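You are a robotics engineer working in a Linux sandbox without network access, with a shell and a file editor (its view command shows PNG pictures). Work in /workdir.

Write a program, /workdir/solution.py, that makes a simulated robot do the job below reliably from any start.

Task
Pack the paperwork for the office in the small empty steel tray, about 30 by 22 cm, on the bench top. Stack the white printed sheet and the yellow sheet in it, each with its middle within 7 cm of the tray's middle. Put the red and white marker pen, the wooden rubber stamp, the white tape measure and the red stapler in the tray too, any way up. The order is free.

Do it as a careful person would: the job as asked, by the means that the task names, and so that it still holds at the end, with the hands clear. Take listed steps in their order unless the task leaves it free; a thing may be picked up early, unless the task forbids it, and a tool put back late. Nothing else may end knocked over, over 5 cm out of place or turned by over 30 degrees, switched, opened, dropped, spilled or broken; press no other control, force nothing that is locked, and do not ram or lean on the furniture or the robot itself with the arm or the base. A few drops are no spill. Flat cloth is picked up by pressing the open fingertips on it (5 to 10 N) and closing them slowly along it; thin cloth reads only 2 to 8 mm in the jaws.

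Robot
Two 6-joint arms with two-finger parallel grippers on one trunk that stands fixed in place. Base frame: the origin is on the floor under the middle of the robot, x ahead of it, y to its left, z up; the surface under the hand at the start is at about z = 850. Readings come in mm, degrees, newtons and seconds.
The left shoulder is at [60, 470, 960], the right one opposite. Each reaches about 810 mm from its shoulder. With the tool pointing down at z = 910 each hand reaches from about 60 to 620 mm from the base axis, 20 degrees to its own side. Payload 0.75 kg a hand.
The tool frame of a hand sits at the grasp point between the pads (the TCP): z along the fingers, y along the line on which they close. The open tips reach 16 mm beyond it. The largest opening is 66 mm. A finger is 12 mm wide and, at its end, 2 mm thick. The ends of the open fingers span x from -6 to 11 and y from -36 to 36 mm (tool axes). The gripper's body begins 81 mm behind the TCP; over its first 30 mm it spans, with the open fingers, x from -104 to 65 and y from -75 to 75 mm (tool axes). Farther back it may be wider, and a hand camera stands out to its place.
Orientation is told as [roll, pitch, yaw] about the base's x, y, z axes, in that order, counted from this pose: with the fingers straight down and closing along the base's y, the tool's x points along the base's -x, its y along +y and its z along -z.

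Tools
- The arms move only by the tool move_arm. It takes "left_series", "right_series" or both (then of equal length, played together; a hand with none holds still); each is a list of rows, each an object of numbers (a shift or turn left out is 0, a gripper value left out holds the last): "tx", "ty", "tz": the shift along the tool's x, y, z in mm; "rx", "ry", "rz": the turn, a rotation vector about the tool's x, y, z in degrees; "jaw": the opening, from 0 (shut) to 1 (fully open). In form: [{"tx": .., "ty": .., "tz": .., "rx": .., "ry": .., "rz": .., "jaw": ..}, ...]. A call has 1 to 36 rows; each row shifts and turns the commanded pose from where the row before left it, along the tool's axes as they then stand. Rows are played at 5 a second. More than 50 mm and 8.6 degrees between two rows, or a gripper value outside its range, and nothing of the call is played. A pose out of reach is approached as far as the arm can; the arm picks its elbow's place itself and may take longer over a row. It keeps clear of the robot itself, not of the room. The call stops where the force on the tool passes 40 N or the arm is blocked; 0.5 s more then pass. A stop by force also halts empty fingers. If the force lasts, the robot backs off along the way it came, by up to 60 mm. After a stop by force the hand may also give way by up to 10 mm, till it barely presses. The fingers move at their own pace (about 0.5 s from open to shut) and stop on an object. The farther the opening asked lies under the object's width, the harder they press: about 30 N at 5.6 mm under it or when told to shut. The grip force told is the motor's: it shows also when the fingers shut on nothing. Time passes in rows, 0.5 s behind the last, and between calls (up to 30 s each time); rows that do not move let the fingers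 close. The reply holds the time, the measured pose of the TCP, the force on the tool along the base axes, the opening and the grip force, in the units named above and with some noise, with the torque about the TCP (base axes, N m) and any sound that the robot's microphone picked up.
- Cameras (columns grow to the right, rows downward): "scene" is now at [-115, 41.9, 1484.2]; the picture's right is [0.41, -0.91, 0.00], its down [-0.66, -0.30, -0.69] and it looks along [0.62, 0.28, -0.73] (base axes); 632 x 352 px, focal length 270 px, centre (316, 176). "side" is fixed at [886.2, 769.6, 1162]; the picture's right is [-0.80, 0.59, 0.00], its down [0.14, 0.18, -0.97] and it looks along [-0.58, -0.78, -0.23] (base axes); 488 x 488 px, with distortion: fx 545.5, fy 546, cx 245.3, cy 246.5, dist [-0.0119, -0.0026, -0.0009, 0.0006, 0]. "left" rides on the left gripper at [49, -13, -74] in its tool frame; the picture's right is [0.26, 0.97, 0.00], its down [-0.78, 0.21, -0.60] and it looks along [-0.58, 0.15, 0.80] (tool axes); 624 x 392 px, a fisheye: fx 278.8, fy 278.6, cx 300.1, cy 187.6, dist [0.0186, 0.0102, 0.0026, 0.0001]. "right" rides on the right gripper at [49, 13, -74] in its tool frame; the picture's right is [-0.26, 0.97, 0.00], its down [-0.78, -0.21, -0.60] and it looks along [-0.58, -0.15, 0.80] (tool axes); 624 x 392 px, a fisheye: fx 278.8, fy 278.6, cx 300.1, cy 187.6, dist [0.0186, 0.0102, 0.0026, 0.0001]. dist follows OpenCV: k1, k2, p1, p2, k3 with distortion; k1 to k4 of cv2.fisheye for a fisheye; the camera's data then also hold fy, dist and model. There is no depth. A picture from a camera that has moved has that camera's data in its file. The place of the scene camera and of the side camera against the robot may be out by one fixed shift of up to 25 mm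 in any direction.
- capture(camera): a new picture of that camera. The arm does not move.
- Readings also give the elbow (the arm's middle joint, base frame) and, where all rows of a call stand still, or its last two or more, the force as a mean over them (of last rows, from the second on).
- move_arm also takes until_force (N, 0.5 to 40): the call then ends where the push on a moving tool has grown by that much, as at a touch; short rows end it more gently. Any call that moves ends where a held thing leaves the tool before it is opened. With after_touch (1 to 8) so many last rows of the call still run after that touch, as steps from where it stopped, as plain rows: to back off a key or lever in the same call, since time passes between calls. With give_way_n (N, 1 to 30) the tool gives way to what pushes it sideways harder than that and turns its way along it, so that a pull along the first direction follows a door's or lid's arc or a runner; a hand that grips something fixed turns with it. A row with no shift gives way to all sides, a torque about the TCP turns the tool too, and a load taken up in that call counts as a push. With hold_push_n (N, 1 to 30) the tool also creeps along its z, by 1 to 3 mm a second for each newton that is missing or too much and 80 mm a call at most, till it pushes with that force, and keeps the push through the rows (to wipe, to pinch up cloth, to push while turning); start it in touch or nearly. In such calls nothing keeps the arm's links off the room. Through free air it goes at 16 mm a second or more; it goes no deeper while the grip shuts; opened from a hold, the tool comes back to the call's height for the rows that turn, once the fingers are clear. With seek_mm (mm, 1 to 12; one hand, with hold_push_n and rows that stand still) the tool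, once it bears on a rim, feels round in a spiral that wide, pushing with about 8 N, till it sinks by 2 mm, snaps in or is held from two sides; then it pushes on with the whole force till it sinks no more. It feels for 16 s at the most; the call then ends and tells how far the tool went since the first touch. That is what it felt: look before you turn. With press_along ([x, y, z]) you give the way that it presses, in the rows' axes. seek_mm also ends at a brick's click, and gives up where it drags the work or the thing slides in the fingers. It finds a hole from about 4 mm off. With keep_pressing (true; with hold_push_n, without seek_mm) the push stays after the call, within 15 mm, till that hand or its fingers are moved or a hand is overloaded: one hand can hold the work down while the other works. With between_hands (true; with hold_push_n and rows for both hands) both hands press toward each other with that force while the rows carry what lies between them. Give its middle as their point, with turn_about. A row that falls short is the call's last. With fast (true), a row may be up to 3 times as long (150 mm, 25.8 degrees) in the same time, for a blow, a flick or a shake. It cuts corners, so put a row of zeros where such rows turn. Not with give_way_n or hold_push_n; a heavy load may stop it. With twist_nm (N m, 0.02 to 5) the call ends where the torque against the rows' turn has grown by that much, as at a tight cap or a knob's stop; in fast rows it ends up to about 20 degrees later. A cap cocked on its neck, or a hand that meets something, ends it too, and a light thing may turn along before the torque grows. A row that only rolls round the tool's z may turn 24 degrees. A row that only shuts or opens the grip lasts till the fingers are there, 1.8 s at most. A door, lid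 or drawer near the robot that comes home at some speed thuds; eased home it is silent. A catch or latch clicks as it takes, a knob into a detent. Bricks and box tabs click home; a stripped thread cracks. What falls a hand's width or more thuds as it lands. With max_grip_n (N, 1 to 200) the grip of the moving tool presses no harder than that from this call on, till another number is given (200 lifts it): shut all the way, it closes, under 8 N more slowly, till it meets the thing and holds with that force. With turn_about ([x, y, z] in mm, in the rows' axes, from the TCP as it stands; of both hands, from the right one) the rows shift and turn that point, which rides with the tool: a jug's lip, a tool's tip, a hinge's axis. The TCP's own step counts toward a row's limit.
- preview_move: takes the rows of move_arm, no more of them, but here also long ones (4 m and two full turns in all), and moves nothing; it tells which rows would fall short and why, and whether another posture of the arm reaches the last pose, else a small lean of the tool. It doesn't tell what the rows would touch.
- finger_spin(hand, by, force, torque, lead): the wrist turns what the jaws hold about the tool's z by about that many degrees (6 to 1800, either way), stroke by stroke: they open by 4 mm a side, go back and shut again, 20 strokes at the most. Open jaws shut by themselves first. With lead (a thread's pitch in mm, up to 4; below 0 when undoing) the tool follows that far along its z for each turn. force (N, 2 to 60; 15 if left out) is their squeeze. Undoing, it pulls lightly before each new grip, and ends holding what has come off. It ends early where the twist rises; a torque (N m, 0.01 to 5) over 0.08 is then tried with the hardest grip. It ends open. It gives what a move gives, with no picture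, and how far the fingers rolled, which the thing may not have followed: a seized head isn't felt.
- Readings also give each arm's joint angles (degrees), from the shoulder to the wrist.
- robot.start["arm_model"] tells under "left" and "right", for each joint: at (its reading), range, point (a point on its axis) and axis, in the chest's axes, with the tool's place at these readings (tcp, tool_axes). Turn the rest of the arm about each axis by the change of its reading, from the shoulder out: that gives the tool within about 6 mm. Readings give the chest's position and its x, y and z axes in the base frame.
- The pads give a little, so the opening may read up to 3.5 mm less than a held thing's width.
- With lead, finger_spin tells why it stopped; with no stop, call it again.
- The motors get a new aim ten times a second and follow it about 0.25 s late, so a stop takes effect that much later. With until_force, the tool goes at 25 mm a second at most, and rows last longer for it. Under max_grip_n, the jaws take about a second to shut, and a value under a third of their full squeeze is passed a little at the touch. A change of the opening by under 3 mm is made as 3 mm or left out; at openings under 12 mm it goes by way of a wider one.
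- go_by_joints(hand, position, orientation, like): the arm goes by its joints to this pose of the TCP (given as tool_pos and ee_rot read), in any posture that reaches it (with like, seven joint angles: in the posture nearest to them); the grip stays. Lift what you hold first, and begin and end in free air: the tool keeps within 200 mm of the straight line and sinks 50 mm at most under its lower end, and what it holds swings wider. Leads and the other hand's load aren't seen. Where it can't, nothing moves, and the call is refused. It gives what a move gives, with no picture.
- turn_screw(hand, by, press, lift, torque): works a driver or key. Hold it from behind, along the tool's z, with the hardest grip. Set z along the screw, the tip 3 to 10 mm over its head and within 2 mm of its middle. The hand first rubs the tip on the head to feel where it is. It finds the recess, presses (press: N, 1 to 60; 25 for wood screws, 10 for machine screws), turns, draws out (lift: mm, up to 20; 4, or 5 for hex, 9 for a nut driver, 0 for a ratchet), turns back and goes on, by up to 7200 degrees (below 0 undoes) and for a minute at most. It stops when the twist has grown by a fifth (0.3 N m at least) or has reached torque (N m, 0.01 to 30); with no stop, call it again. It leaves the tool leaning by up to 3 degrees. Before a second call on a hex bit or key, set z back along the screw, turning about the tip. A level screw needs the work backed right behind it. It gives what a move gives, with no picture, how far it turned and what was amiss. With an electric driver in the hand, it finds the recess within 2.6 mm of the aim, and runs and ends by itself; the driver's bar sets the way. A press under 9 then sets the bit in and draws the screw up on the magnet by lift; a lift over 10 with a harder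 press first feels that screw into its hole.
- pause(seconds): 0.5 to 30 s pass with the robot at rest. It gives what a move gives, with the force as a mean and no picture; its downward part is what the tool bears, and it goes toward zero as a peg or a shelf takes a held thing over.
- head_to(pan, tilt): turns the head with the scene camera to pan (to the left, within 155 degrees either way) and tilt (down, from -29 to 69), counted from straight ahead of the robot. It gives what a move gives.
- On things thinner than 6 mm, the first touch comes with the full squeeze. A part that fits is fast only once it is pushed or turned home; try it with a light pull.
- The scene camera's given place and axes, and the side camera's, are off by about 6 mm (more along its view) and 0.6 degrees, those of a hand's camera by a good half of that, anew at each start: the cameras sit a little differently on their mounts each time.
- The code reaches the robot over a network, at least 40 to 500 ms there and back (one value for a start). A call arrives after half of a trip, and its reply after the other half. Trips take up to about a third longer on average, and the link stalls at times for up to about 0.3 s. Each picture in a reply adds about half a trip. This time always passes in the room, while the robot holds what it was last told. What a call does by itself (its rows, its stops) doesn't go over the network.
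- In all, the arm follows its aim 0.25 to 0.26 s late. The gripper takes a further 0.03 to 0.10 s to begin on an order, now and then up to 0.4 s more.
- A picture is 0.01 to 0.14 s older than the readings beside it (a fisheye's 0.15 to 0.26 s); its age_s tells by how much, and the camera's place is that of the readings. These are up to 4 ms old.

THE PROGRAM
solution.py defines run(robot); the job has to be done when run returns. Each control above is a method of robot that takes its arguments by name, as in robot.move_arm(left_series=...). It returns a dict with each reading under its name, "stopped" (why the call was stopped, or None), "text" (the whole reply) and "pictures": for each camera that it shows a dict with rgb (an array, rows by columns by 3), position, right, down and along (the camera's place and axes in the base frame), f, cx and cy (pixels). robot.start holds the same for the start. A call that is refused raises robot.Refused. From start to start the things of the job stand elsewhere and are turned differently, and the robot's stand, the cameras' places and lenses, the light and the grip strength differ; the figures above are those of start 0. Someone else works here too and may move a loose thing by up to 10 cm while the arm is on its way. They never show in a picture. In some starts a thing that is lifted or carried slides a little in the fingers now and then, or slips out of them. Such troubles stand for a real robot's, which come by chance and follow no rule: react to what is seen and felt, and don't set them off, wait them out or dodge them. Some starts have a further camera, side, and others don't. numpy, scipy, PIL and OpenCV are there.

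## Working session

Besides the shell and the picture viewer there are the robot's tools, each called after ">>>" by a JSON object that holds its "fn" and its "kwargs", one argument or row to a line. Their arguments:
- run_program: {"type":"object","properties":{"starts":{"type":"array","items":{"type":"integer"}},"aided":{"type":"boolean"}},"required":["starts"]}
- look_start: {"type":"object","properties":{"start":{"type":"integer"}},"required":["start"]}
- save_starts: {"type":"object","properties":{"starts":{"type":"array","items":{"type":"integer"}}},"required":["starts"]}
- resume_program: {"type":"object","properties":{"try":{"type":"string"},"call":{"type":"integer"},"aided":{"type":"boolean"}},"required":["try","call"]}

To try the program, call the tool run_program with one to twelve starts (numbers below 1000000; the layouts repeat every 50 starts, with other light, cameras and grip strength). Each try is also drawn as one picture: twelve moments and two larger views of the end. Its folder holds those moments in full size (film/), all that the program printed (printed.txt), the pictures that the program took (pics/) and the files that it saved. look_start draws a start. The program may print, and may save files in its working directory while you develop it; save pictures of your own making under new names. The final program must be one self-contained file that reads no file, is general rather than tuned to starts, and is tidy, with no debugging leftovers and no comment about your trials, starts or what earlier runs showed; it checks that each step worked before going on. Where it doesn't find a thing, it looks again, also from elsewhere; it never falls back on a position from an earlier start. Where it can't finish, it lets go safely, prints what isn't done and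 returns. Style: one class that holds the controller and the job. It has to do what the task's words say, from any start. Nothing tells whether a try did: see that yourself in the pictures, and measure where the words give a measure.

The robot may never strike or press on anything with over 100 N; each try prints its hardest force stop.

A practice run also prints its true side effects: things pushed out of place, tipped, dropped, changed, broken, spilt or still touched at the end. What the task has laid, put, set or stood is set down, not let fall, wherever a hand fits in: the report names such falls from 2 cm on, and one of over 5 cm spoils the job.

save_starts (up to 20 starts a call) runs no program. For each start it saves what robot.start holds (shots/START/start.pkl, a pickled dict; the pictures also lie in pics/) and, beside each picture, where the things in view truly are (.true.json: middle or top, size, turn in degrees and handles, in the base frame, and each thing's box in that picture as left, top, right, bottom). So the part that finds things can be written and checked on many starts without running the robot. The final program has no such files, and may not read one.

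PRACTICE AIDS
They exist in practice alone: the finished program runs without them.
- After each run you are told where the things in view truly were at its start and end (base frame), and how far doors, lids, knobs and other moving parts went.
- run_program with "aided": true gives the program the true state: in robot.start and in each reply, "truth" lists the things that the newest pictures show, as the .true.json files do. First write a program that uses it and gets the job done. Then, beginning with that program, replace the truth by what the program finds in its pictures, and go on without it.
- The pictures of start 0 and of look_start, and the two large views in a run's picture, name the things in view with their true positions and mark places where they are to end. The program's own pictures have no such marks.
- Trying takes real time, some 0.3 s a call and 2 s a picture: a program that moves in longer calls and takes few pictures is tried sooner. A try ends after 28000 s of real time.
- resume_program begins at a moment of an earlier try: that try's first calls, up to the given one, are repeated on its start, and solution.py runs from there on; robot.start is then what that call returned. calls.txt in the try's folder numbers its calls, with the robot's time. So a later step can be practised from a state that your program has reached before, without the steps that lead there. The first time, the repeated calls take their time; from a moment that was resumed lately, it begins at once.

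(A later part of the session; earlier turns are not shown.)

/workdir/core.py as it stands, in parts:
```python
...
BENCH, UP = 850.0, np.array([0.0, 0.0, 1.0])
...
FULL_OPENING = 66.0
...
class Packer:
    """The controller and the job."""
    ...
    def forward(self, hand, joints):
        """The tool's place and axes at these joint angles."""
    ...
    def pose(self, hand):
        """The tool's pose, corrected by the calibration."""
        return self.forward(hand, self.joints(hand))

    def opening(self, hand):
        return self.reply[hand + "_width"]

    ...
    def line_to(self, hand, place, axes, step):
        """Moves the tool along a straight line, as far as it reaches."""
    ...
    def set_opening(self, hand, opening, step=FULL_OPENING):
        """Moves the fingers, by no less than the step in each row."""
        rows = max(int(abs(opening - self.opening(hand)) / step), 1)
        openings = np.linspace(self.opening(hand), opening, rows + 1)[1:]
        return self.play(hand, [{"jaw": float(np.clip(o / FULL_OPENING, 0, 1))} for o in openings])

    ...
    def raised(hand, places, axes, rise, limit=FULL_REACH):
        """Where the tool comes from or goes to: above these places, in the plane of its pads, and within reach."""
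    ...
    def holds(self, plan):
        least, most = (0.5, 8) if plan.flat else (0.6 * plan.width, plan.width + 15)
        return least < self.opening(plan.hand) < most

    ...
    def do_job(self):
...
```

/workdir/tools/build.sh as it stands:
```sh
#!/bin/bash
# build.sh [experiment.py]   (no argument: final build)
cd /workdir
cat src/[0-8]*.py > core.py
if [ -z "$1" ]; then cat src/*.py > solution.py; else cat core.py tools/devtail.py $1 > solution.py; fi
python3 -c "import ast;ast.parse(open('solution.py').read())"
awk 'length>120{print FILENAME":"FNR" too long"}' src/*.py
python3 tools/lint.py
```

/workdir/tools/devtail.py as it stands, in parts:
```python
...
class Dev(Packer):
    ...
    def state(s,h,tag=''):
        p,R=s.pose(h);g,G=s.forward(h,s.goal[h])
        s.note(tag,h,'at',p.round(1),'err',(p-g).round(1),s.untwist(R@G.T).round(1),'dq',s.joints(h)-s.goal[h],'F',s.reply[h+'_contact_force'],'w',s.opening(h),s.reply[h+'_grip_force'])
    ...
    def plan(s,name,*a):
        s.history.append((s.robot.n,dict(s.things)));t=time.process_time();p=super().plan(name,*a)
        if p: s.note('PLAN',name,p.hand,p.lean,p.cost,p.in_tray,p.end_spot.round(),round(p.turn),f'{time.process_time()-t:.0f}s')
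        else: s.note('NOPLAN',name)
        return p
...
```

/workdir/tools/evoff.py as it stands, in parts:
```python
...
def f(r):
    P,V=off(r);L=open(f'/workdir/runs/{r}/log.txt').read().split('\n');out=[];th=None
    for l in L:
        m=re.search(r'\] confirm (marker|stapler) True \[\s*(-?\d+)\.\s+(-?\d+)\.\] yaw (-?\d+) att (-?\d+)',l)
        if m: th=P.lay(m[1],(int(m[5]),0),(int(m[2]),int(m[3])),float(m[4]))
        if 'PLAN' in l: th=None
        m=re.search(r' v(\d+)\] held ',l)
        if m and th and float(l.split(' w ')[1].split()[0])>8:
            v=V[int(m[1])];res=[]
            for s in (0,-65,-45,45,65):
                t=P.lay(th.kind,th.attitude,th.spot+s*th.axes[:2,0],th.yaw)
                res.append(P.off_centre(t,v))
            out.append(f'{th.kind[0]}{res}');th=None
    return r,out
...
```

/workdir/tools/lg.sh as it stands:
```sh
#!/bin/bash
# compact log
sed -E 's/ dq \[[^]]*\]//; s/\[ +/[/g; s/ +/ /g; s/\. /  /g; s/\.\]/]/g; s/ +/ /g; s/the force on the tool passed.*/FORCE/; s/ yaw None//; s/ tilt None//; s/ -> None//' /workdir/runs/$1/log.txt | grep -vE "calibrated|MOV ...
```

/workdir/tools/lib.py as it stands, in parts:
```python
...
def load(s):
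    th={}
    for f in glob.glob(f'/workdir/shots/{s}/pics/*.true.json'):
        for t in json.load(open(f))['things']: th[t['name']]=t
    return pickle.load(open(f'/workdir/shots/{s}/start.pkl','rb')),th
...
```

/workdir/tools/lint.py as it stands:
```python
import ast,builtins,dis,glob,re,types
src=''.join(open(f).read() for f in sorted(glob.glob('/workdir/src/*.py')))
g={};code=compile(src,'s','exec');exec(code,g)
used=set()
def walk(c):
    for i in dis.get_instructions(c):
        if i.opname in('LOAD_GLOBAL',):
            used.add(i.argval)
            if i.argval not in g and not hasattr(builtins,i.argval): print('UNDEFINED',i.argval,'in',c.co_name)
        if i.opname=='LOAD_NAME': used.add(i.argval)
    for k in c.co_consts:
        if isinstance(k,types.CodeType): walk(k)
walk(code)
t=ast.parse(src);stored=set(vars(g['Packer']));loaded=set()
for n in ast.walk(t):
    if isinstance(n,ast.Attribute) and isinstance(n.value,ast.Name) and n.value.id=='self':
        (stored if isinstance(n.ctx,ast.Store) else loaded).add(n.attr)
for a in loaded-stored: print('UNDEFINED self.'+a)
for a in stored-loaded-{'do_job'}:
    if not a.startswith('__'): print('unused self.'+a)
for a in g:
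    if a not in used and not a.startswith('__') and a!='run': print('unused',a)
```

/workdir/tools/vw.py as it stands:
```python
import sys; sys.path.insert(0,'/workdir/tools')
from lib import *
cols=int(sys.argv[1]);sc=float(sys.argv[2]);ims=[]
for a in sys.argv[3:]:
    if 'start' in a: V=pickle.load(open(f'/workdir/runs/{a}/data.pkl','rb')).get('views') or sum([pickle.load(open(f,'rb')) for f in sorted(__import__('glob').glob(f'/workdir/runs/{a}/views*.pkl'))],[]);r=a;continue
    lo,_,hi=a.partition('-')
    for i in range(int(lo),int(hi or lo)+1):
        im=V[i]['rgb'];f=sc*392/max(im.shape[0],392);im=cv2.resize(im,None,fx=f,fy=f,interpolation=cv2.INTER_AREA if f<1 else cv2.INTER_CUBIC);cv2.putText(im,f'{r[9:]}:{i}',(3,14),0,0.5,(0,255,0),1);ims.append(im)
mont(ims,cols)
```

View /workdir/view/m.png

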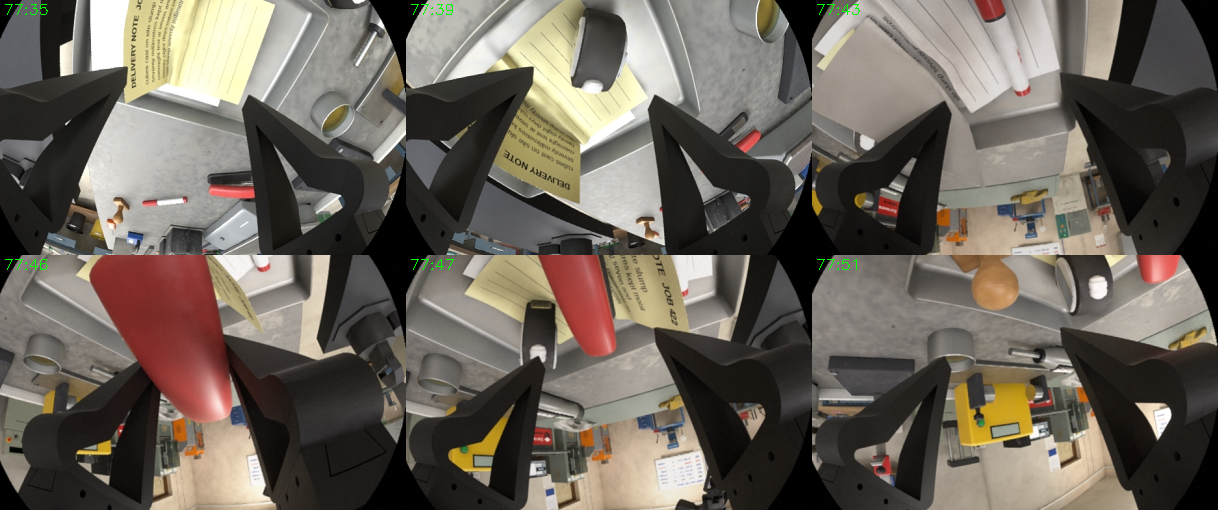

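>>> {"fn": "run_program", "kwargs": {
  "starts": [78,79,80,81,82,83],
  "aided": true
}}

```text
start 78: the program ran to its end; ended at 372 s after 187 calls; force stops 2, the hardest at 40 N; side effects: none; picture: runs/035_start78/film.png
truly, at the start (base frame, mm): cube test sheet middle [360.0, -140.0, 850.0], its own corners [[443.0, -42.0, 850.0], [295.0, -29.0, 850.0], [277.0, -238.0, 850.0], [425.0, -251.0, 850.0]], 100% lying open; sample tray middle [390.0, 100.0, 872.0], turned 0.0 degrees; delivery note middle [360.0, 340.0, 850.0], its own corners [[421.0, 453.0, 850.0], [274.0, 435.0, 850.0], [299.0, 227.0, 850.0], [446.0, 245.0, 850.0]], 100% lying open; marker pen middle [494.0, -397.0, 859.0], turned 4.0 degrees; rubber stamp middle [254.0, -359.0, 889.0], turned -178.0 degrees; stapler middle [579.0, -94.0, 866.0], turned 43.0 degrees; tape measure middle [589.0, 76.0, 883.0], turned -84.0 degrees; stapler arm middle [580.0, -93.0, 891.0], turned to -0.0 degrees (shut 0.0, open 9.0); bench scale tare button middle [694.0, -460.0, 914.0], slid to -0.0 (shut 0.0, open 2.0); rebound hammer plunger middle [650.0, 217.0, 875.0], slid to -0.0 (shut 0.0, open 60.0)
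truly, at the end (base frame, mm): cube test sheet middle [432.0, 85.0, 857.0], its own corners [[530.0, 7.0, 866.0], [537.0, 155.0, 855.0], [328.0, 159.0, 854.0], [331.0, 11.0, 855.0]], 100% lying open; sample tray middle [390.0, 100.0, 872.0], turned 0.0 degrees; delivery note middle [409.0, 97.0, 858.0], its own corners [[514.0, 36.0, 863.0], [494.0, 182.0, 855.0], [302.0, 156.0, 854.0], [323.0, 10.0, 855.0]], 94% lying open; marker pen middle [306.0, 71.0, 863.0], turned 61.0 degrees; rubber stamp middle [293.0, 145.0, 893.0], turned -119.0 degrees; stapler middle [376.0, 90.0, 872.0], turned 75.0 degrees; tape measure middle [458.0, 146.0, 888.0], turned -62.0 degrees; probe thermometer middle [290.0, -720.0, 860.0], turned -90.0 degrees; mould of fresh concrete middle [590.0, -600.0, 906.0], turned -90.0 degrees; duster middle [365.0, 765.0, 863.0], its own corners [[427.0, 837.0, 852.0], [437.0, 762.0, 856.0], [282.0, 723.0, 851.0], [316.0, 818.0, 851.0]], 36% lying open; cover meter middle [400.0, -781.0, 893.0], turned -90.0 degrees; bench scale tare button middle [694.0, -460.0, 914.0], slid to -0.0 (shut 0.0, open 2.0); rebound hammer middle [650.0, 370.0, 877.0], turned -90.0 degrees; mould of fresh concrete middle [590.0, -770.0, 906.0], turned -90.0 degrees
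truly, parts that move: stapler arm turns from 0 (shut) to 9 (open) degrees: -0 at the start, -0 to -0 on the way, -0 at the end; bench scale tare button slides from 0 (shut) to 2 (open) mm: -0 at the start, -0 to -0 on the way, -0 at the end; rebound hammer plunger slides from 0 (shut) to 60 (open) mm: -0 at the start, -0 to -0 on the way, -0 at the end; ultrasonic pulse tester sliding probe slides from 0 (shut) to 46 (open) mm: 0 at the start, 0 to 0 on the way, 0 at the end; ultrasonic pulse tester power switch turns from 0 (shut) to 60 (open) degrees: 0 at the start, 0 to 0 on the way, 0 at the end; ultrasonic pulse tester pulse button slides from 0 (shut) to 4 (open) mm: -0 at the start, -0 to -0 on the way, -0 at the end; cube height gauge jaw slides from 0 (shut) to 80 (open) mm: 0.3 at the start, 0.3 to 0.3 on the way, 0.3 at the end; tag printer lid turns from 0 (shut) to 85 (open) degrees: -0 at the start, -0 to -0 on the way, -0 at the end
Everything is in the tray.

start 79: the program ran to its end; ended at 414 s after 200 calls; force stops 3, the hardest at 40 N; side effects: none; picture: runs/035_start79/film.png
truly, at the start (base frame, mm): cube test sheet middle [360.0, -140.0, 850.0], its own corners [[443.0, -42.0, 850.0], [295.0, -29.0, 850.0], [277.0, -238.0, 850.0], [425.0, -251.0, 850.0]], 100% lying open; sample tray middle [390.0, 100.0, 872.0], turned 0.0 degrees; delivery note middle [360.0, 340.0, 850.0], its own corners [[421.0, 453.0, 850.0], [274.0, 435.0, 850.0], [299.0, 227.0, 850.0], [446.0, 245.0, 850.0]], 100% lying open; marker pen middle [555.0, -371.0, 859.0], turned 168.0 degrees; rubber stamp middle [379.0, -363.0, 889.0], turned -39.0 degrees; stapler middle [541.0, -134.0, 866.0], turned 30.0 degrees; tape measure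 middle [539.0, 298.0, 883.0], turned -47.0 degrees; stapler arm middle [542.0, -133.0, 891.0], turned to -0.0 degrees (shut 0.0, open 9.0); rebound hammer plunger middle [650.0, 218.0, 875.0], slid to -0.0 (shut 0.0, open 60.0); mould oil pot middle [680.0, 80.0, 872.0], turned -90.0 degrees; rebound hammer middle [650.0, 370.0, 877.0], turned -90.0 degrees
truly, at the end (base frame, mm): cube test sheet middle [406.0, 100.0, 855.0], its own corners [[318.0, 192.0, 854.0], [292.0, 47.0, 854.0], [490.0, 6.0, 854.0], [524.0, 150.0, 854.0]], 100% lying open; sample tray middle [390.0, 100.0, 872.0], turned 0.0 degrees; delivery note middle [408.0, 105.0, 857.0], its own corners [[514.0, 40.0, 854.0], [500.0, 188.0, 854.0], [304.0, 170.0, 854.0], [315.0, 23.0, 854.0]], 97% lying open; marker pen middle [297.0, 117.0, 864.0], turned -106.0 degrees; rubber stamp middle [490.0, 30.0, 893.0], turned -9.0 degrees; stapler middle [348.0, 86.0, 871.0], turned 59.0 degrees; tape measure middle [460.0, 141.0, 888.0], turned -60.0 degrees; probe thermometer middle [290.0, -720.0, 860.0], turned -90.0 degrees; mould of fresh concrete middle [590.0, -600.0, 906.0], turned -90.0 degrees; duster middle [365.0, 765.0, 863.0], its own corners [[426.0, 837.0, 852.0], [437.0, 762.0, 856.0], [282.0, 723.0, 851.0], [316.0, 818.0, 851.0]], 36% lying open; cover meter middle [400.0, -781.0, 893.0], turned -90.0 degrees; rebound hammer middle [650.0, 370.0, 877.0], turned -90.0 degrees; bench scale tare button middle [694.0, -460.0, 914.0], slid to -0.0 (shut 0.0, open 2.0); mould of fresh concrete middle [590.0, -770.0, 906.0], turned -90.0 degrees
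truly, parts that move: stapler arm turns from 0 (shut) to 9 (open) degrees: -0 at the start, -0 to -0 on the way, -0 at the end; rebound hammer plunger slides from 0 (shut) to 60 (open) mm: -0 at the start, -0 to -0 on the way, -0 at the end; bench scale tare button slides from 0 (shut) to 2 (open) mm: -0 at the start, -0 to -0 on the way, -0 at the end; ultrasonic pulse tester sliding probe slides from 0 (shut) to 46 (open) mm: 0 at the start, 0 to 0 on the way, 0 at the end; ultrasonic pulse tester power switch turns from 0 (shut) to 60 (open) degrees: 0 at the start, 0 to 0 on the way, 0 at the end; ultrasonic pulse tester pulse button slides from 0 (shut) to 4 (open) mm: -0 at the start, -0 to -0 on the way, -0 at the end; cube height gauge jaw slides from 0 (shut) to 80 (open) mm: 0.3 at the start, 0.3 to 0.3 on the way, 0.3 at the end; tag printer lid turns from 0 (shut) to 85 (open) degrees: -0 at the start, -0 to -0 on the way, -0 at the end
Everything is in the tray.

start 80: the program ran to its end; ended at 589 s after 243 calls; force stops 4, the hardest at 40 N; side effects: none; picture: runs/035_start80/film.png
truly, at the start (base frame, mm): cube test sheet middle [410.0, -90.0, 850.0], its own corners [[493.0, 8.0, 850.0], [345.0, 21.0, 850.0], [327.0, -188.0, 850.0], [475.0, -201.0, 850.0]], 100% lying open; sample tray middle [440.0, 150.0, 872.0], turned 0.0 degrees; delivery note middle [410.0, 390.0, 850.0], its own corners [[471.0, 503.0, 850.0], [324.0, 485.0, 850.0], [349.0, 277.0, 850.0], [496.0, 295.0, 850.0]], 100% lying open; marker pen middle [616.0, -259.0, 859.0], turned -95.0 degrees; rubber stamp middle [336.0, -343.0, 889.0], turned -113.0 degrees; stapler middle [659.0, -45.0, 866.0], turned 168.0 degrees; tape measure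 middle [753.0, 235.0, 883.0], turned -139.0 degrees; rebound hammer plunger middle [700.0, 267.0, 875.0], slid to -0.0 (shut 0.0, open 60.0); mould oil pot middle [730.0, 130.0, 872.0], turned -90.0 degrees; stapler arm middle [658.0, -45.0, 891.0], turned to -0.0 degrees (shut 0.0, open 9.0); rebound hammer middle [700.0, 420.0, 877.0], turned -90.0 degrees
truly, at the end (base frame, mm): cube test sheet middle [501.0, 167.0, 861.0], its own corners [[587.0, 103.0, 902.0], [586.0, 250.0, 889.0], [392.0, 227.0, 854.0], [413.0, 80.0, 854.0]], 91% lying open; sample tray middle [440.0, 150.0, 872.0], turned 0.0 degrees; delivery note middle [465.0, 158.0, 862.0], its own corners [[568.0, 93.0, 879.0], [559.0, 239.0, 860.0], [364.0, 227.0, 886.0], [364.0, 83.0, 854.0]], 97% lying open; marker pen middle [354.0, 141.0, 862.0], turned -88.0 degrees; rubber stamp middle [328.0, 96.0, 893.0], turned -80.0 degrees; stapler middle [465.0, 118.0, 873.0], turned -170.0 degrees; tape measure middle [523.0, 186.0, 889.0], turned -104.0 degrees; probe thermometer middle [340.0, -670.0, 860.0], turned -90.0 degrees; cover meter middle [450.0, -731.0, 893.0], turned -90.0 degrees; mould of fresh concrete middle [640.0, -550.0, 906.0], turned -90.0 degrees; duster middle [415.0, 815.0, 863.0], its own corners [[477.0, 887.0, 852.0], [487.0, 812.0, 856.0], [332.0, 773.0, 851.0], [366.0, 868.0, 851.0]], 36% lying open; mould of fresh concrete middle [640.0, -720.0, 906.0], turned -90.0 degrees; rebound hammer middle [700.0, 420.0, 877.0], turned -90.0 degrees; bench scale tare button middle [744.0, -410.0, 914.0], slid to -0.0 (shut 0.0, open 2.0); concrete cube middle [400.0, -900.0, 900.0], turned -90.0 degrees
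truly, parts that move: rebound hammer plunger slides from 0 (shut) to 60 (open) mm: -0 at the start, -0 to -0 on the way, -0 at the end; stapler arm turns from 0 (shut) to 9 (open) degrees: -0 at the start, -0 to -0 on the way, -0 at the end; bench scale tare button slides from 0 (shut) to 2 (open) mm: -0 at the start, -0 to -0 on the way, -0 at the end; ultrasonic pulse tester sliding probe slides from 0 (shut) to 46 (open) mm: 0 at the start, 0 to 0 on the way, 0 at the end; ultrasonic pulse tester power switch turns from 0 (shut) to 60 (open) degrees: 0 at the start, 0 to 0 on the way, 0 at the end; ultrasonic pulse tester pulse button slides from 0 (shut) to 4 (open) mm: -0 at the start, -0 to -0 on the way, -0 at the end; cube height gauge jaw slides from 0 (shut) to 80 (open) mm: 0.3 at the start, 0.3 to 0.3 on the way, 0.3 at the end; tag printer print button slides from 0 (shut) to 4 (open) mm: -0 at the start, -0 to -0 on the way, -0 at the end
Everything is in the tray.

start 81: the program ran to its end; ended at 522 s after 219 calls; force stops 1, the hardest at 40 N; side effects: none; picture: runs/035_start81/film.png
truly, at the start (base frame, mm): cube test sheet middle [360.0, -40.0, 850.0], its own corners [[443.0, 58.0, 850.0], [295.0, 71.0, 850.0], [277.0, -138.0, 850.0], [425.0, -151.0, 850.0]], 100% lying open; sample tray middle [390.0, 200.0, 872.0], turned 0.0 degrees; delivery note middle [360.0, 440.0, 850.0], its own corners [[421.0, 553.0, 850.0], [274.0, 535.0, 850.0], [299.0, 327.0, 850.0], [446.0, 345.0, 850.0]], 100% lying open; marker pen middle [487.0, -302.0, 859.0], turned 64.0 degrees; rubber stamp middle [273.0, -249.0, 889.0], turned 173.0 degrees; stapler middle [544.0, -187.0, 866.0], turned 170.0 degrees; tape measure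 middle [535.0, 360.0, 883.0], turned 174.0 degrees; stapler arm middle [543.0, -187.0, 891.0], turned to -0.0 degrees (shut 0.0, open 9.0); rebound hammer plunger middle [650.0, 317.0, 875.0], slid to -0.0 (shut 0.0, open 60.0); mould oil pot middle [680.0, 180.0, 872.0], turned -90.0 degrees; rebound hammer middle [650.0, 470.0, 877.0], turned -90.0 degrees
truly, at the end (base frame, mm): cube test sheet middle [380.0, 201.0, 856.0], its own corners [[312.0, 305.0, 854.0], [264.0, 165.0, 854.0], [438.0, 95.0, 854.0], [501.0, 229.0, 854.0]], 96% lying open; sample tray middle [390.0, 200.0, 872.0], turned 0.0 degrees; delivery note middle [390.0, 201.0, 861.0], its own corners [[485.0, 133.0, 854.0], [473.0, 280.0, 854.0], [296.0, 271.0, 855.0], [303.0, 124.0, 854.0]], 88% lying open; marker pen middle [275.0, 188.0, 862.0], turned 89.0 degrees; rubber stamp middle [490.0, 131.0, 893.0], turned -156.0 degrees; stapler middle [323.0, 192.0, 871.0], turned -91.0 degrees; tape measure middle [458.0, 229.0, 888.0], turned 151.0 degrees; probe thermometer middle [290.0, -620.0, 860.0], turned -90.0 degrees; cover meter middle [400.0, -681.0, 893.0], turned -90.0 degrees; mould of fresh concrete middle [590.0, -500.0, 906.0], turned -90.0 degrees; mould of fresh concrete middle [590.0, -670.0, 906.0], turned -90.0 degrees; rebound hammer middle [650.0, 470.0, 877.0], turned -90.0 degrees; stapler arm middle [322.0, 191.0, 896.0], turned to -0.0 degrees (shut 0.0, open 9.0); concrete cube middle [350.0, -850.0, 900.0], turned -90.0 degrees; rebound hammer plunger middle [650.0, 317.0, 875.0], slid to -0.0 (shut 0.0, open 60.0); duster middle [365.0, 865.0, 863.0], its own corners [[427.0, 937.0, 852.0], [438.0, 862.0, 856.0], [282.0, 823.0, 851.0], [316.0, 918.0, 851.0]],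 36% lying open
truly, parts that move: stapler arm turns from 0 (shut) to 9 (open) degrees: -0 at the start, -0 to -0 on the way, -0 at the end; rebound hammer plunger slides from 0 (shut) to 60 (open) mm: -0 at the start, -0 to -0 on the way, -0 at the end; bench scale tare button slides from 0 (shut) to 2 (open) mm: -0 at the start, -0 to -0 on the way, -0 at the end; ultrasonic pulse tester sliding probe slides from 0 (shut) to 46 (open) mm: 0 at the start, 0 to 0 on the way, 0 at the end; ultrasonic pulse tester power switch turns from 0 (shut) to 60 (open) degrees: 0 at the start, 0 to 0 on the way, 0 at the end; ultrasonic pulse tester pulse button slides from 0 (shut) to 4 (open) mm: -0 at the start, -0 to -0 on the way, -0 at the end; cube height gauge jaw slides from 0 (shut) to 80 (open) mm: 0.3 at the start, 0.3 to 0.3 on the way, 0.3 at the end; tag printer lid turns from 0 (shut) to 85 (open) degrees: -0 at the start, -0 to -0 on the way, -0 at the end
Everything is in the tray.

start 82: the program ran to its end; ended at 402 s after 185 calls; force stops 1, the hardest at 40 N; side effects: none; picture: runs/035_start82/film.png
truly, at the start (base frame, mm): cube test sheet middle [360.0, -40.0, 850.0], its own corners [[443.0, 58.0, 850.0], [295.0, 71.0, 850.0], [277.0, -138.0, 850.0], [425.0, -151.0, 850.0]], 100% lying open; sample tray middle [390.0, 200.0, 872.0], turned 0.0 degrees; delivery note middle [360.0, 440.0, 850.0], its own corners [[421.0, 553.0, 850.0], [274.0, 535.0, 850.0], [299.0, 327.0, 850.0], [446.0, 345.0, 850.0]], 100% lying open; marker pen middle [553.0, -283.0, 859.0], turned 137.0 degrees; rubber stamp middle [298.0, -289.0, 889.0], turned 132.0 degrees; stapler middle [524.0, 10.0, 866.0], turned -149.0 degrees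; tape measure middle [562.0, 375.0, 883.0], turned -4.0 degrees; stapler arm middle [523.0, 9.0, 891.0], turned to -0.0 degrees (shut 0.0, open 9.0); rebound hammer plunger middle [650.0, 317.0, 875.0], slid to -0.0 (shut 0.0, open 60.0); mould oil pot middle [680.0, 180.0, 872.0], turned -90.0 degrees
truly, at the end (base frame, mm): cube test sheet middle [406.0, 196.0, 855.0], its own corners [[304.0, 271.0, 854.0], [305.0, 123.0, 854.0], [505.0, 119.0, 854.0], [511.0, 267.0, 854.0]], 99% lying open; sample tray middle [390.0, 200.0, 872.0], turned 0.0 degrees; delivery note middle [419.0, 207.0, 868.0], its own corners [[499.0, 143.0, 854.0], [475.0, 290.0, 854.0], [426.0, 288.0, 889.0], [437.0, 145.0, 927.0]], 58% lying open; marker pen middle [297.0, 190.0, 862.0], turned -89.0 degrees; rubber stamp middle [474.0, 142.0, 894.0], turned 140.0 degrees; stapler middle [360.0, 192.0, 875.0], turned -103.0 degrees; tape measure middle [461.0, 230.0, 888.0], turned -30.0 degrees; probe thermometer middle [290.0, -620.0, 860.0], turned -90.0 degrees; cover meter middle [400.0, -681.0, 893.0], turned -90.0 degrees; mould of fresh concrete middle [590.0, -500.0, 906.0], turned -90.0 degrees; mould of fresh concrete middle [590.0, -670.0, 906.0], turned -90.0 degrees; rebound hammer middle [650.0, 470.0, 877.0], turned -90.0 degrees; stapler arm middle [357.0, 190.0, 900.0], turned to -0.0 degrees (shut 0.0, open 9.0); concrete cube middle [350.0, -850.0, 900.0], turned -90.0 degrees; bench scale tare button middle [694.0, -360.0, 914.0], slid to -0.0 (shut 0.0, open 2.0); rebound hammer plunger middle [650.0, 317.0, 875.0], slid to -0.0 (shut 0.0, open 60.0)
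truly, parts that move: stapler arm turns from 0 (shut) to 9 (open) degrees: -0 at the start, -0 to -0 on the way, -0 at the end; rebound hammer plunger slides from 0 (shut) to 60 (open) mm: -0 at the start, -0 to -0 on the way, -0 at the end; bench scale tare button slides from 0 (shut) to 2 (open) mm: -0 at the start, -0 to -0 on the way, -0 at the end; ultrasonic pulse tester sliding probe slides from 0 (shut) to 46 (open) mm: 0 at the start, 0 to 0 on the way, 0 at the end; ultrasonic pulse tester power switch turns from 0 (shut) to 60 (open) degrees: 0 at the start, 0 to 0 on the way, 0 at the end; ultrasonic pulse tester pulse button slides from 0 (shut) to 4 (open) mm: -0 at the start, -0 to -0 on the way, -0 at the end; cube height gauge jaw slides from 0 (shut) to 80 (open) mm: 0.3 at the start, 0.3 to 0.3 on the way, 0.3 at the end; tag printer print button slides from 0 (shut) to 4 (open) mm: -0 at the start, -0 to -0 on the way, -0 at the end
Everything is in the tray.

start 83: the program ran to its end; ended at 404 s after 201 calls; force stops 3, the hardest at 40 N; side effects: none; picture: runs/035_start83/film.png
truly, at the start (base frame, mm): cube test sheet middle [360.0, -90.0, 850.0], its own corners [[443.0, 8.0, 850.0], [295.0, 21.0, 850.0], [277.0, -188.0, 850.0], [425.0, -201.0, 850.0]], 100% lying open; sample tray middle [390.0, 150.0, 872.0], turned 0.0 degrees; delivery note middle [360.0, 390.0, 850.0], its own corners [[421.0, 503.0, 850.0], [274.0, 485.0, 850.0], [299.0, 277.0, 850.0], [446.0, 295.0, 850.0]], 100% lying open; marker pen middle [465.0, -276.0, 859.0], turned 82.0 degrees; rubber stamp middle [314.0, -353.0, 889.0], turned 17.0 degrees; stapler middle [586.0, -78.0, 866.0], turned 170.0 degrees; tape measure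 middle [543.0, 329.0, 883.0], turned -64.0 degrees; stapler arm middle [585.0, -78.0, 891.0], turned to -0.0 degrees (shut 0.0, open 9.0); rebound hammer plunger middle [650.0, 267.0, 875.0], slid to -0.0 (shut 0.0, open 60.0); mould oil pot middle [680.0, 130.0, 872.0], turned -90.0 degrees
truly, at the end (base frame, mm): cube test sheet middle [390.0, 154.0, 857.0], its own corners [[307.0, 247.0, 865.0], [273.0, 104.0, 854.0], [477.0, 61.0, 854.0], [505.0, 207.0, 854.0]], 100% lying open; sample tray middle [390.0, 150.0, 872.0], turned 0.0 degrees; delivery note middle [396.0, 150.0, 859.0], its own corners [[496.0, 75.0, 854.0], [496.0, 223.0, 855.0], [297.0, 226.0, 868.0], [293.0, 79.0, 854.0]], 98% lying open; marker pen middle [279.0, 130.0, 864.0], turned 102.0 degrees; rubber stamp middle [486.0, 95.0, 894.0], turned 49.0 degrees; stapler middle [375.0, 144.0, 874.0], turned -104.0 degrees; tape measure middle [463.0, 176.0, 888.0], turned -91.0 degrees; probe thermometer middle [290.0, -670.0, 860.0], turned -90.0 degrees; mould of fresh concrete middle [590.0, -550.0, 906.0], turned -90.0 degrees; cover meter middle [400.0, -731.0, 893.0], turned -90.0 degrees; mould of fresh concrete middle [590.0, -720.0, 906.0], turned -90.0 degrees; duster middle [365.0, 815.0, 863.0], its own corners [[427.0, 887.0, 852.0], [437.0, 812.0, 856.0], [282.0, 773.0, 851.0], [316.0, 868.0, 851.0]], 36% lying open; rebound hammer middle [650.0, 420.0, 877.0], turned -90.0 degrees; bench scale tare button middle [694.0, -410.0, 914.0], slid to -0.0 (shut 0.0, open 2.0); stapler arm middle [373.0, 142.0, 899.0], turned to -0.0 degrees (shut 0.0, open 9.0); concrete cube middle [350.0, -900.0, 900.0], turned -90.0 degrees
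truly, parts that move: stapler arm turns from 0 (shut) to 9 (open) degrees: -0 at the start, -0 to -0 on the way, -0 at the end; rebound hammer plunger slides from 0 (shut) to 60 (open) mm: -0 at the start, -0 to -0 on the way, -0 at the end; ultrasonic pulse tester sliding probe slides from 0 (shut) to 46 (open) mm: 0 at the start, 0 to 0 on the way, 0 at the end; ultrasonic pulse tester pulse button slides from 0 (shut) to 4 (open) mm: -0 at the start, -0 to -0 on the way, -0 at the end; bench scale tare button slides from 0 (shut) to 2 (open) mm: -0 at the start, -0 to -0 on the way, -0 at the end; ultrasonic pulse tester power switch turns from 0 (shut) to 60 (open) degrees: 0 at the start, 0 to 0 on the way, 0 at the end; cube height gauge jaw slides from 0 (shut) to 80 (open) mm: 0.3 at the start, 0.3 to 0.3 on the way, 0.3 at the end; tag printer lid turns from 0 (shut) to 85 (open) degrees: -0 at the start, -0 to -0 on the way, -0 at the end
Everything is in the tray.
```

```bash
cd /workdir; for r in 035_start80 035_start82; do echo == $r; tools/lg.sh $r 150 | sed -n '/PLAN white/,$p' | grep -e "sheet" -e "note" -e "w 1\.[0-9] " -e "w 3[56]\.[0-9] 0" -e stopped | grep -v -e tint -e lifted -e "confirm .* True"; done; python3 tools/vw.py 3 0.65 035_start82 31 33 34 035_start80 31 32 35
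```

```text
== 035_start80
[63 114s v28] PLAN white sheet left [35 0 0] 4.86 True [440 156] 275 3s
[70 165s v29] down True left at [406.3 -77.2 869.1] err [0.3 1.4 3.3] [0.2 -0.1 0.1] F [-2.6, 3.1, 7.5] w 35.8 0.2
[73 172s v29] held True left at [406.7 -78.5 870.5] err [0.7 -0 5.1] [-0.2 -0.2 0.1] F [-6.9, 14.8, -4.2] w 1.5 28.9
[79 195s v30] down True left at [456.7 160.3 870.3] err [1.6 -0.5 1.5] [-0 -0.3 0.3] F [1.1, -1.1, 6.6] w 1.5 29.3
[85 207s v31] spot white sheet True [446 148] yaw 14 att 0 score 0.00 | truth d [-13 -9] z 870.0 open 0.87 top 899.0
[85 207s v31] PLAN yellow sheet left [0 0 0] 0.0 True [440 148] 267 2s
[91 223s v32] down True left at [414 388.7 866.8] err [-1.5 0.5 -0.2] [0.1 0.4 -0.1] F [-0.8, 0.3, 7.3] w 36.0 0.2
 >> call 93 MOVED delivery note [410.0, 390.0, 850.0] -> [409.0, 389.0, 857.0]
[94 235s v32] held True left at [417.7 387.5 869.3] err [2.5 -0.8 2.6] [0 -0.3 0.1] F [-0.9, 0.4, -7.1] w 1.5 29.0
 >> call 98 MOVED cube test sheet [459.0, 157.0, 870.0] -> [466.0, 157.0, 867.0]
[99 251s v33] down True left at [440.9 144.4 871.4] err [0.7 -1.1 1.4] [0.1 0.1 0.2] F [5.2, -5.1, 12.0] w 1.5 28.9
 >> call 101 MOVED cube test sheet [464.0, 157.0, 872.0] -> [485.0, 158.0, 869.0]
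 >> call 102 MOVED cube test sheet [485.0, 158.0, 869.0] -> [493.0, 158.0, 870.0]
[105 263s v34] spot yellow sheet True [471 145] yaw 4 att 0 score 0.00 | truth d [11 -6] z 871.0 open 0.94 top 892.0
 !! call 115 move_arm {'stopped': 'stopped in row 6 (left hand): FORCE
 !! call 116 move_arm {'stopped': 'stopped in row 4 (left hand): FORCE
 !! call 119 move_arm {'stopped': 'stopped in row 5 (left hand): FORCE
 !! call 120 move_arm {'stopped': 'stopped in row 4 (left hand): FORCE
 !! call 146 move_arm {'stopped': 'stopped in row 5 (right hand): the held thing left the tool; the commanded pose is now the measured one'}
 >> call 205 MOVED cube test sheet [498.0, 159.0, 865.0] -> [500.0, 166.0, 863.0]
== 035_start82
[63 100s v28] PLAN white sheet left [10 0 0] 0.25 True [388 202] 91 2s
[70 149s v29] down True left at [354.2 -40.3 867.7] err [-0.4 -1.6 0.4] [-0.4 -0.2 0.1] F [3.6, -9.2, 13.4] w 35.9 0.0
 >> call 73 MOVED cube test sheet [360.0, -38.0, 855.0] -> [363.0, -45.0, 855.0]
[73 156s v29] held True left at [357.4 -43.4 879.5] err [2.8 -4.8 12.5] [-1.5 -0.9 0.2] F [-5.7, 12.8, -5.1] w 1.5 32.8
[78 170s v30] down True left at [388.2 198.7 872.4] err [0.4 0.1 2.1] [-0.1 -0.2 0.1] F [1.2, -1.8, 7.2] w 1.5 32.5
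[84 182s v31] spot white sheet True [418 215] yaw 166 att 0 score 0.00 | truth d [11 16] z 867.0 open 0.95 top 891.0
[84 182s v31] PLAN yellow sheet left [0 0 0] 0.0 True [388 202] -89 2s
[90 197s v32] down True left at [359.2 442.8 866.6] err [-1.2 0.5 -0.4] [0.2 0.2 0 ] F [1.1, -0.3, 6.1] w 35.9 0.1
[93 208s v32] held True left at [363.4 442.1 869.6] err [3.2 -0.2 2.8] [0.2 -0.6 -0.4] F [-0.5, -0.5, -7.2] w 1.5 33.1
 >> call 97 MOVED cube test sheet [407.0, 199.0, 867.0] -> [406.0, 198.0, 859.0]
 >> call 98 MOVED cube test sheet [406.0, 198.0, 859.0] -> [409.0, 197.0, 866.0]
[98 222s v33] down True left at [389.3 198.9 870.7] err [1 -0.6 0.7] [-0.1 -0.2 0.3] F [3.9, -4.1, 12.0] w 1.5 33.0
 >> call 100 MOVED cube test sheet [409.0, 197.0, 866.0] -> [403.0, 197.0, 862.0]
[104 234s v34] spot yellow sheet True [382 189] yaw 20 att 0 score 0.00 | truth d [-4 -10] z 879.0 open 0.88 top 913.0
 >> call 118 MOVED delivery note [388.0, 200.0, 879.0] -> [411.0, 202.0, 893.0]
 >> call 139 MOVED delivery note [409.0, 202.0, 892.0] -> [425.0, 202.0, 893.0]
 >> call 140 MOVED delivery note [425.0, 202.0, 893.0] -> [416.0, 202.0, 894.0]
 >> call 157 MOVED delivery note [416.0, 202.0, 894.0] -> [420.0, 206.0, 874.0]
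 !! call 163 move_arm {'stopped': 'stopped in row 4 (right hand): FORCE
```

View /workdir/view/m.png

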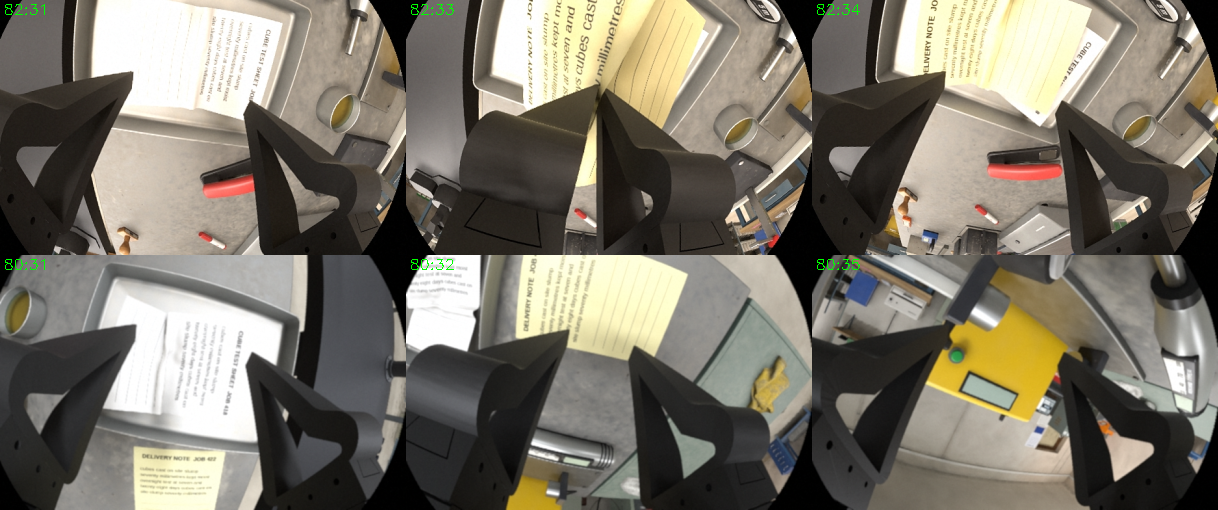

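```bash
cd /workdir && cat > tools/sheets.py <<'E'
"""sheets.py GLOB..: state of the sheets after each release and at the end, and solids' final offsets/tilts"""
import sys,glob,pickle,re,numpy as np
N={'W':'cube test sheet','Y':'delivery note'}
for r in sorted(x for a in sys.argv[1:] for x in glob.glob(a)):
    V=sum([pickle.load(open(f,'rb')) for f in sorted(glob.glob(r+'/views*.pkl'))],[]);L=open(r+'/log.txt').read()
    def st(i,k):
        T=V[i]['truth'];t=T[N[k]];return f"{k}{np.linalg.norm(np.subtract(t['centre'],T['sample tray']['centre'])[:2]):3.0f} o{t['lies_open']*100:3.0f} h{t['top_z']-853:3.0f}"
    at=lambda n:int(re.search(r' v(\d+)\] (NO)?PLAN '+n,L)[1])
    a,b,c=at('yellow'),at('tape'),at('marker');T=V[-1]['truth']
    print(r[5:8],r[14:],'1:',st(a,'W'),'| 2:',st(b,'W'),st(b,'Y'),'| tape:',st(c,'Y')[-4:],'| end:',st(-1,'W'),st(-1,'Y'),'| z',*[round(T[n]['centre'][2]-850) for n in('tape measure','marker pen','stapler','rubber stamp')])
E
python3 tools/sheets.py 'runs/03[345]*' 'runs/029*'; grep -l "lies_open\|open 0" runs/00*/log.txt runs/01[0-4]*/log.txt 2>/dev/null | head -20 | tr '\n' ' '
```

```text
029 58 1: W 25 o 94 h 26 | 2: W 38 o 94 h 38 Y  9 o 96 h 50 | tape: h 54 | end: W 37 o 95 h 21 Y  8 o 96 h 23 | z 38 13 22 43
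029 61 1: W  6 o 93 h 49 | 2: W 23 o 96 h 49 Y 17 o 95 h 50 | tape: h 59 | end: W 24 o100 h 15 Y 20 o 99 h 29 | z 38 12 21 44
029 62 1: W 15 o 94 h 33 | 2: W 41 o 92 h 54 Y 16 o 97 h 49 | tape: h 30 | end: W 42 o100 h 12 Y 15 o100 h 15 | z 38 14 22 43
029 64 1: W 12 o 97 h 36 | 2: W  9 o 96 h 47 Y  5 o 96 h 43 | tape: h 48 | end: W 14 o 99 h 14 Y  3 o 97 h 21 | z 38 12 21 43
029 65 1: W  9 o 97 h 30 | 2: W 25 o 98 h 25 Y 15 o 97 h 35 | tape: h 34 | end: W 24 o 99 h 17 Y 18 o 97 h 20 | z 38 13 21 43
029 67 1: W  6 o 90 h 48 | 2: W 20 o100 h 14 Y 18 o 98 h 18 | tape: h 22 | end: W 21 o100 h 10 Y 19 o100 h 19 | z 38 36 21 43
033 62 1: W 12 o 95 h 39 | 2: W 39 o 97 h 39 Y 16 o 96 h 41 | tape: h 59 | end: W 42 o100 h 19 Y 25 o 96 h 25 | z 38 13 21 44
033 66 1: W 17 o 88 h 44 | 2: W 16 o 91 h 31 Y  8 o 91 h 34 | tape: h 49 | end: W 13 o 96 h 35 Y  7 o 89 h 31 | z 38 12 26 43
033 68 1: W  3 o 90 h 25 | 2: W 14 o 91 h 23 Y  7 o 86 h 49 | tape: h 50 | end: W 16 o 95 h 10 Y  8 o 90 h 19 | z 38 14 25 43
033 69 1: W 12 o 97 h 35 | 2: W 43 o100 h 13 Y 20 o 95 h 52 | tape: h 33 | end: W 41 o100 h  9 Y 23 o 94 h 30 | z 38 13 22 43
033 70 1: W 10 o 96 h 30 | 2: W  2 o 98 h 28 Y 11 o 97 h 32 | tape: h 41 | end: W  2 o100 h 13 Y 14 o 98 h 19 | z 38 12 21 43
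033 71 1: W  0 o 90 h 21 | 2: W  4 o 99 h 14 Y  5 o 91 h 26 | tape: h 26 | end: W 12 o100 h 12 Y 13 o 95 h 17 | z 38 12 26 43
034 72 1: W 18 o 98 h 17 | 2: W 43 o 98 h 16 Y 20 o 94 h 30 | tape: h 35 | end: W 41 o100 h 23 Y 19 o 94 h 31 | z 38 13 23 43
034 73 1: W 20 o 98 h 27 | 2: W 46 o 98 h 28 Y 13 o 95 h 43 | tape: h 50 | end: W 45 o 99 h 17 Y 15 o 94 h 30 | z 38 13 21 44
034 74 1: W  8 o 92 h 20 | 2: W 18 o 92 h 19 Y  3 o 90 h 30 | tape: h 32 | end: W 20 o 95 h 21 Y  3 o 90 h 32 | z 38 12 23 44
034 75 1: W  5 o 92 h 46 | 2: W 28 o 99 h 27 Y 18 o 97 h 28 | tape: h 35 | end: W 30 o100 h  9 Y 19 o 98 h 13 | z 38 13 21 44
034 76 1: W  4 o 91 h 26 | 2: W 30 o 91 h 22 Y  9 o 86 h 70 | tape: h 68 | end: W 32 o 95 h 17 Y 10 o 95 h 19 | z 38 12 26 43
034 77 1: W 19 o 93 h 29 | 2: W 39 o 94 h 29 Y  4 o 73 h 95 | tape: h107 | end: W 37 o 97 h 28 Y  1 o 79 h 89 | z 38 14 27 43
035 78 1: W 14 o 94 h 20 | 2: W 45 o 98 h 17 Y 20 o 92 h 46 | tape: h 35 | end: W 45 o100 h 26 Y 19 o 94 h 33 | z 38 13 22 43
035 79 1: W  8 o 97 h 25 | 2: W 16 o 98 h 31 Y 16 o 98 h 29 | tape: h 40 | end: W 16 o100 h 14 Y 19 o 97 h 25 | z 38 14 21 43
035 80 1: W 20 o 87 h 46 | 2: W 56 o 88 h 56 Y 20 o 94 h 39 | tape: h 31 | end: W 63 o 91 h 49 Y 26 o 97 h 33 | z 39 12 23 43
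035 81 1: W  6 o 88 h 47 | 2: W 10 o 96 h 29 Y  1 o 89 h 36 | tape: h 56 | end: W 10 o 96 h 17 Y  1 o 88 h 32 | z 38 12 21 43
035 82 1: W 17 o 95 h 38 | 2: W 13 o 93 h 56 Y  4 o 88 h 60 | tape: h122 | end: W 16 o 99 h 14 Y 30 o 58 h 74 | z 38 12 25 44
035 83 1: W  2 o 83 h 74 | 2: W  2 o 97 h 35 Y  5 o 97 h 40 | tape: h 49 | end: W  4 o100 h 16 Y  6 o 98 h 16 | z 38 14 24 44
runs/004_start7/log.txt runs/008_start1/log.txt runs/008_start4/log.txt runs/008_start5/log.txt runs/010_start1/log.txt runs/010_start4/log.txt runs/010_start5/log.txt runs/010_start9/log.txt runs/012_start0/log.txt runs/012_start10/log.txt runs/012_start11/log.txt runs/012_start12/log.txt runs/012_start13/log.txt runs/012_start14/log.txt runs/012_start15/log.txt runs/012_start2/log.txt runs/012_start3/log.txt runs/012_start6/log.txt runs/012_start7/log.txt runs/012_start8/log.txt 
```

```bash
cd /workdir && for r in runs/008_* runs/010_* runs/012_start{0,10,11,12,13,14}; do echo "$r rub=$(grep -c 'def rub\|def smooth' $r/solution.py) $(grep -o 'open 0\.[0-9]* top [0-9]*' $r/log.txt | head -4 | tr '\n' ';')"; done; grep -n -A12 "def let_go\|def release" runs/010_start1/solution.py | head -30
```

```text
runs/008_start1 rub=0 open 0.91 top 877;open 0.91 top 878;
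runs/008_start4 rub=0 open 0.98 top 870;open 0.93 top 908;
runs/008_start5 rub=0 open 0.98 top 872;open 0.93 top 908;
runs/010_start1 rub=0 open 0.9 top 879;open 0.91 top 879;
runs/010_start4 rub=0 open 0.98 top 869;open 0.93 top 901;
runs/010_start5 rub=0 open 0.94 top 872;open 0.92 top 889;
runs/010_start9 rub=0 open 0.99 top 870;open 0.96 top 884;
runs/012_start0 rub=1 open 0.96 top 885;open 0.96 top 885;open 0.97 top 892;open 0.97 top 892;
runs/012_start10 rub=1 open 0.56 top 890;open 0.56 top 890;open 0.92 top 890;open 0.92 top 890;
runs/012_start11 rub=1 open 0.98 top 871;open 0.98 top 871;open 0.98 top 875;open 0.98 top 875;
runs/012_start12 rub=1 open 0.96 top 884;open 0.96 top 884;open 0.96 top 891;open 0.96 top 891;
runs/012_start13 rub=1 open 0.94 top 887;open 0.94 top 887;open 0.94 top 902;open 0.94 top 902;
runs/012_start14 rub=1 open 0.93 top 892;open 0.93 top 892;open 0.94 top 897;open 0.94 top 897;
```

```bash
cd /workdir && grep -n "def " runs/010_start1/solution.py | sed -n '38,80p' | cut -c1-60 | tr -s ' ' | tr '\n' ' '; echo; sed -n '/def experiment/,$p' runs/010_start1/solution.py | cut -c1-200 | head -40
```

```text
467: def look_around(self, spot): 484: def colours(self, view): 504: def shape(self, kind, spacing=None): 518: def outline(self, kind, spacing=None): 521: def surface(self, thing, spacing=None): 524: def lay(self, kind, attitude, spot=(0, 0), yaw=0.0): 536: def patterns(self, thing, yaws, eye, cell): 552: def coloured(thing, drawings, colour): 556: def contrast(image, mask, clear, halo): 568: def share_in_sight(self, view, thing): 572: def fit(self, thing, views, yaws, search, cell): 593: def refine(self, thing, views): 599: def best_views(self, thing, views): 606: def guesses(self, thing, views, allowed, count): 628: def find(self, kind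, views, allowed): 641: def background_pixels(self, view): 653: def disagreement(self, views, masks, height): 670: def map_ground(self, views): 690: def cells(points): 693: def distances(self, without=None): 710: def hand_balls(opening): 715: def clearance(self, field, places, axes, balls): 725: def tray_margin(self, points): 731: def drawn_in(hand, places, axes, limit): 737: def raised(self, hand, places, axes, rise): 743: def strain(self, hand, places, axes): 751: def crowding(self, hand, field, places, axes, balls, 756: def grasps(self, hand, thing, field, others): 786: def resting_places(self, thing, in_tray): 811: def route(self, plan): 828: def plan(self, name, targets=(True, False)): 859: def kind(name): 862: def spot_in(self, name, views, near=None, reach=170) 864: def allowed(spots): 880: def seek(self, name, near): 886: def seek_widely(self, name, views): 891: def confirm(self, name, view): 901: def packed(self, name): 906: def lower_to(self, hand, place, axes): 914: def pinch(self, hand): 924: def grip(self, hand, width): 929: def haul(self, plan): 940: def holds(self, plan): 
def experiment(d):
    d.do_job()
```

```bash
cd /workdir && sed -n '940,1000p' runs/010_start1/solution.py | grep -n -i -B1 -A4 "sheet\|flat" | cut -c1-150 | tail -32
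```

```text
22-        hand, thing = plan.hand, self.things[name]
23:        hover = SHEET_HOVER if name in SHEETS else HOVER
24-        self.travel(hand, self.inverse(hand, self.raised(hand, plan.place, plan.axes, hover), plan.axes)[0], FULL_OPENING)
25-        if not self.confirm(name, self.look(hand)):
26-            return thing.spot
27-        seen = self.things[name]
--
33-        self.state(hand, "at grasp")
34:        held = held and (self.pinch(hand) if name in SHEETS else self.grip(hand, plan.width))
35-        self.state(hand, f"held {held}")
36-        self.peek(hand)
37-        if held:
38-            held = self.lift(plan)
--
46-            self.state(hand, f"down {held}")
47:        if held and name in SHEETS:
48:            self.press(hand, SHEET_PRESS)
49-            self.state(hand, "pressed")
50-            self.set_opening(hand, plan.opening + 4, rows=10)
51-        else:
52-            self.set_opening(hand, min(max(plan.width, self.opening(hand)) + 18, FULL_OPENING), rows=3)
```

```bash
cd /workdir && cat > exp/relA.py <<'E'
def let_go(self, plan):
    hand = plan.hand
    if plan.flat and self.holds(plan):
        place, axes = self.forward(hand, self.goal[hand])
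        self.line_to(hand, place + 6 * UP, axes, 4)
        self.set_opening(hand, 44, step=5.5)
        self.state(hand, 'released')
    else:
        self.set_opening(hand, max(plan.width, self.opening(hand)) + 18, step=5.5)
    place, axes = self.pose(hand)
    self.line_to(hand, self.raised(hand, place, axes, plan.hover), axes, 14)
    self.set_opening(hand, FULL_OPENING)
Packer.let_go = let_go
def experiment(d):
    d.do_job()
E
tools/build.sh exp/relA.py
```

```text
(no output)
```

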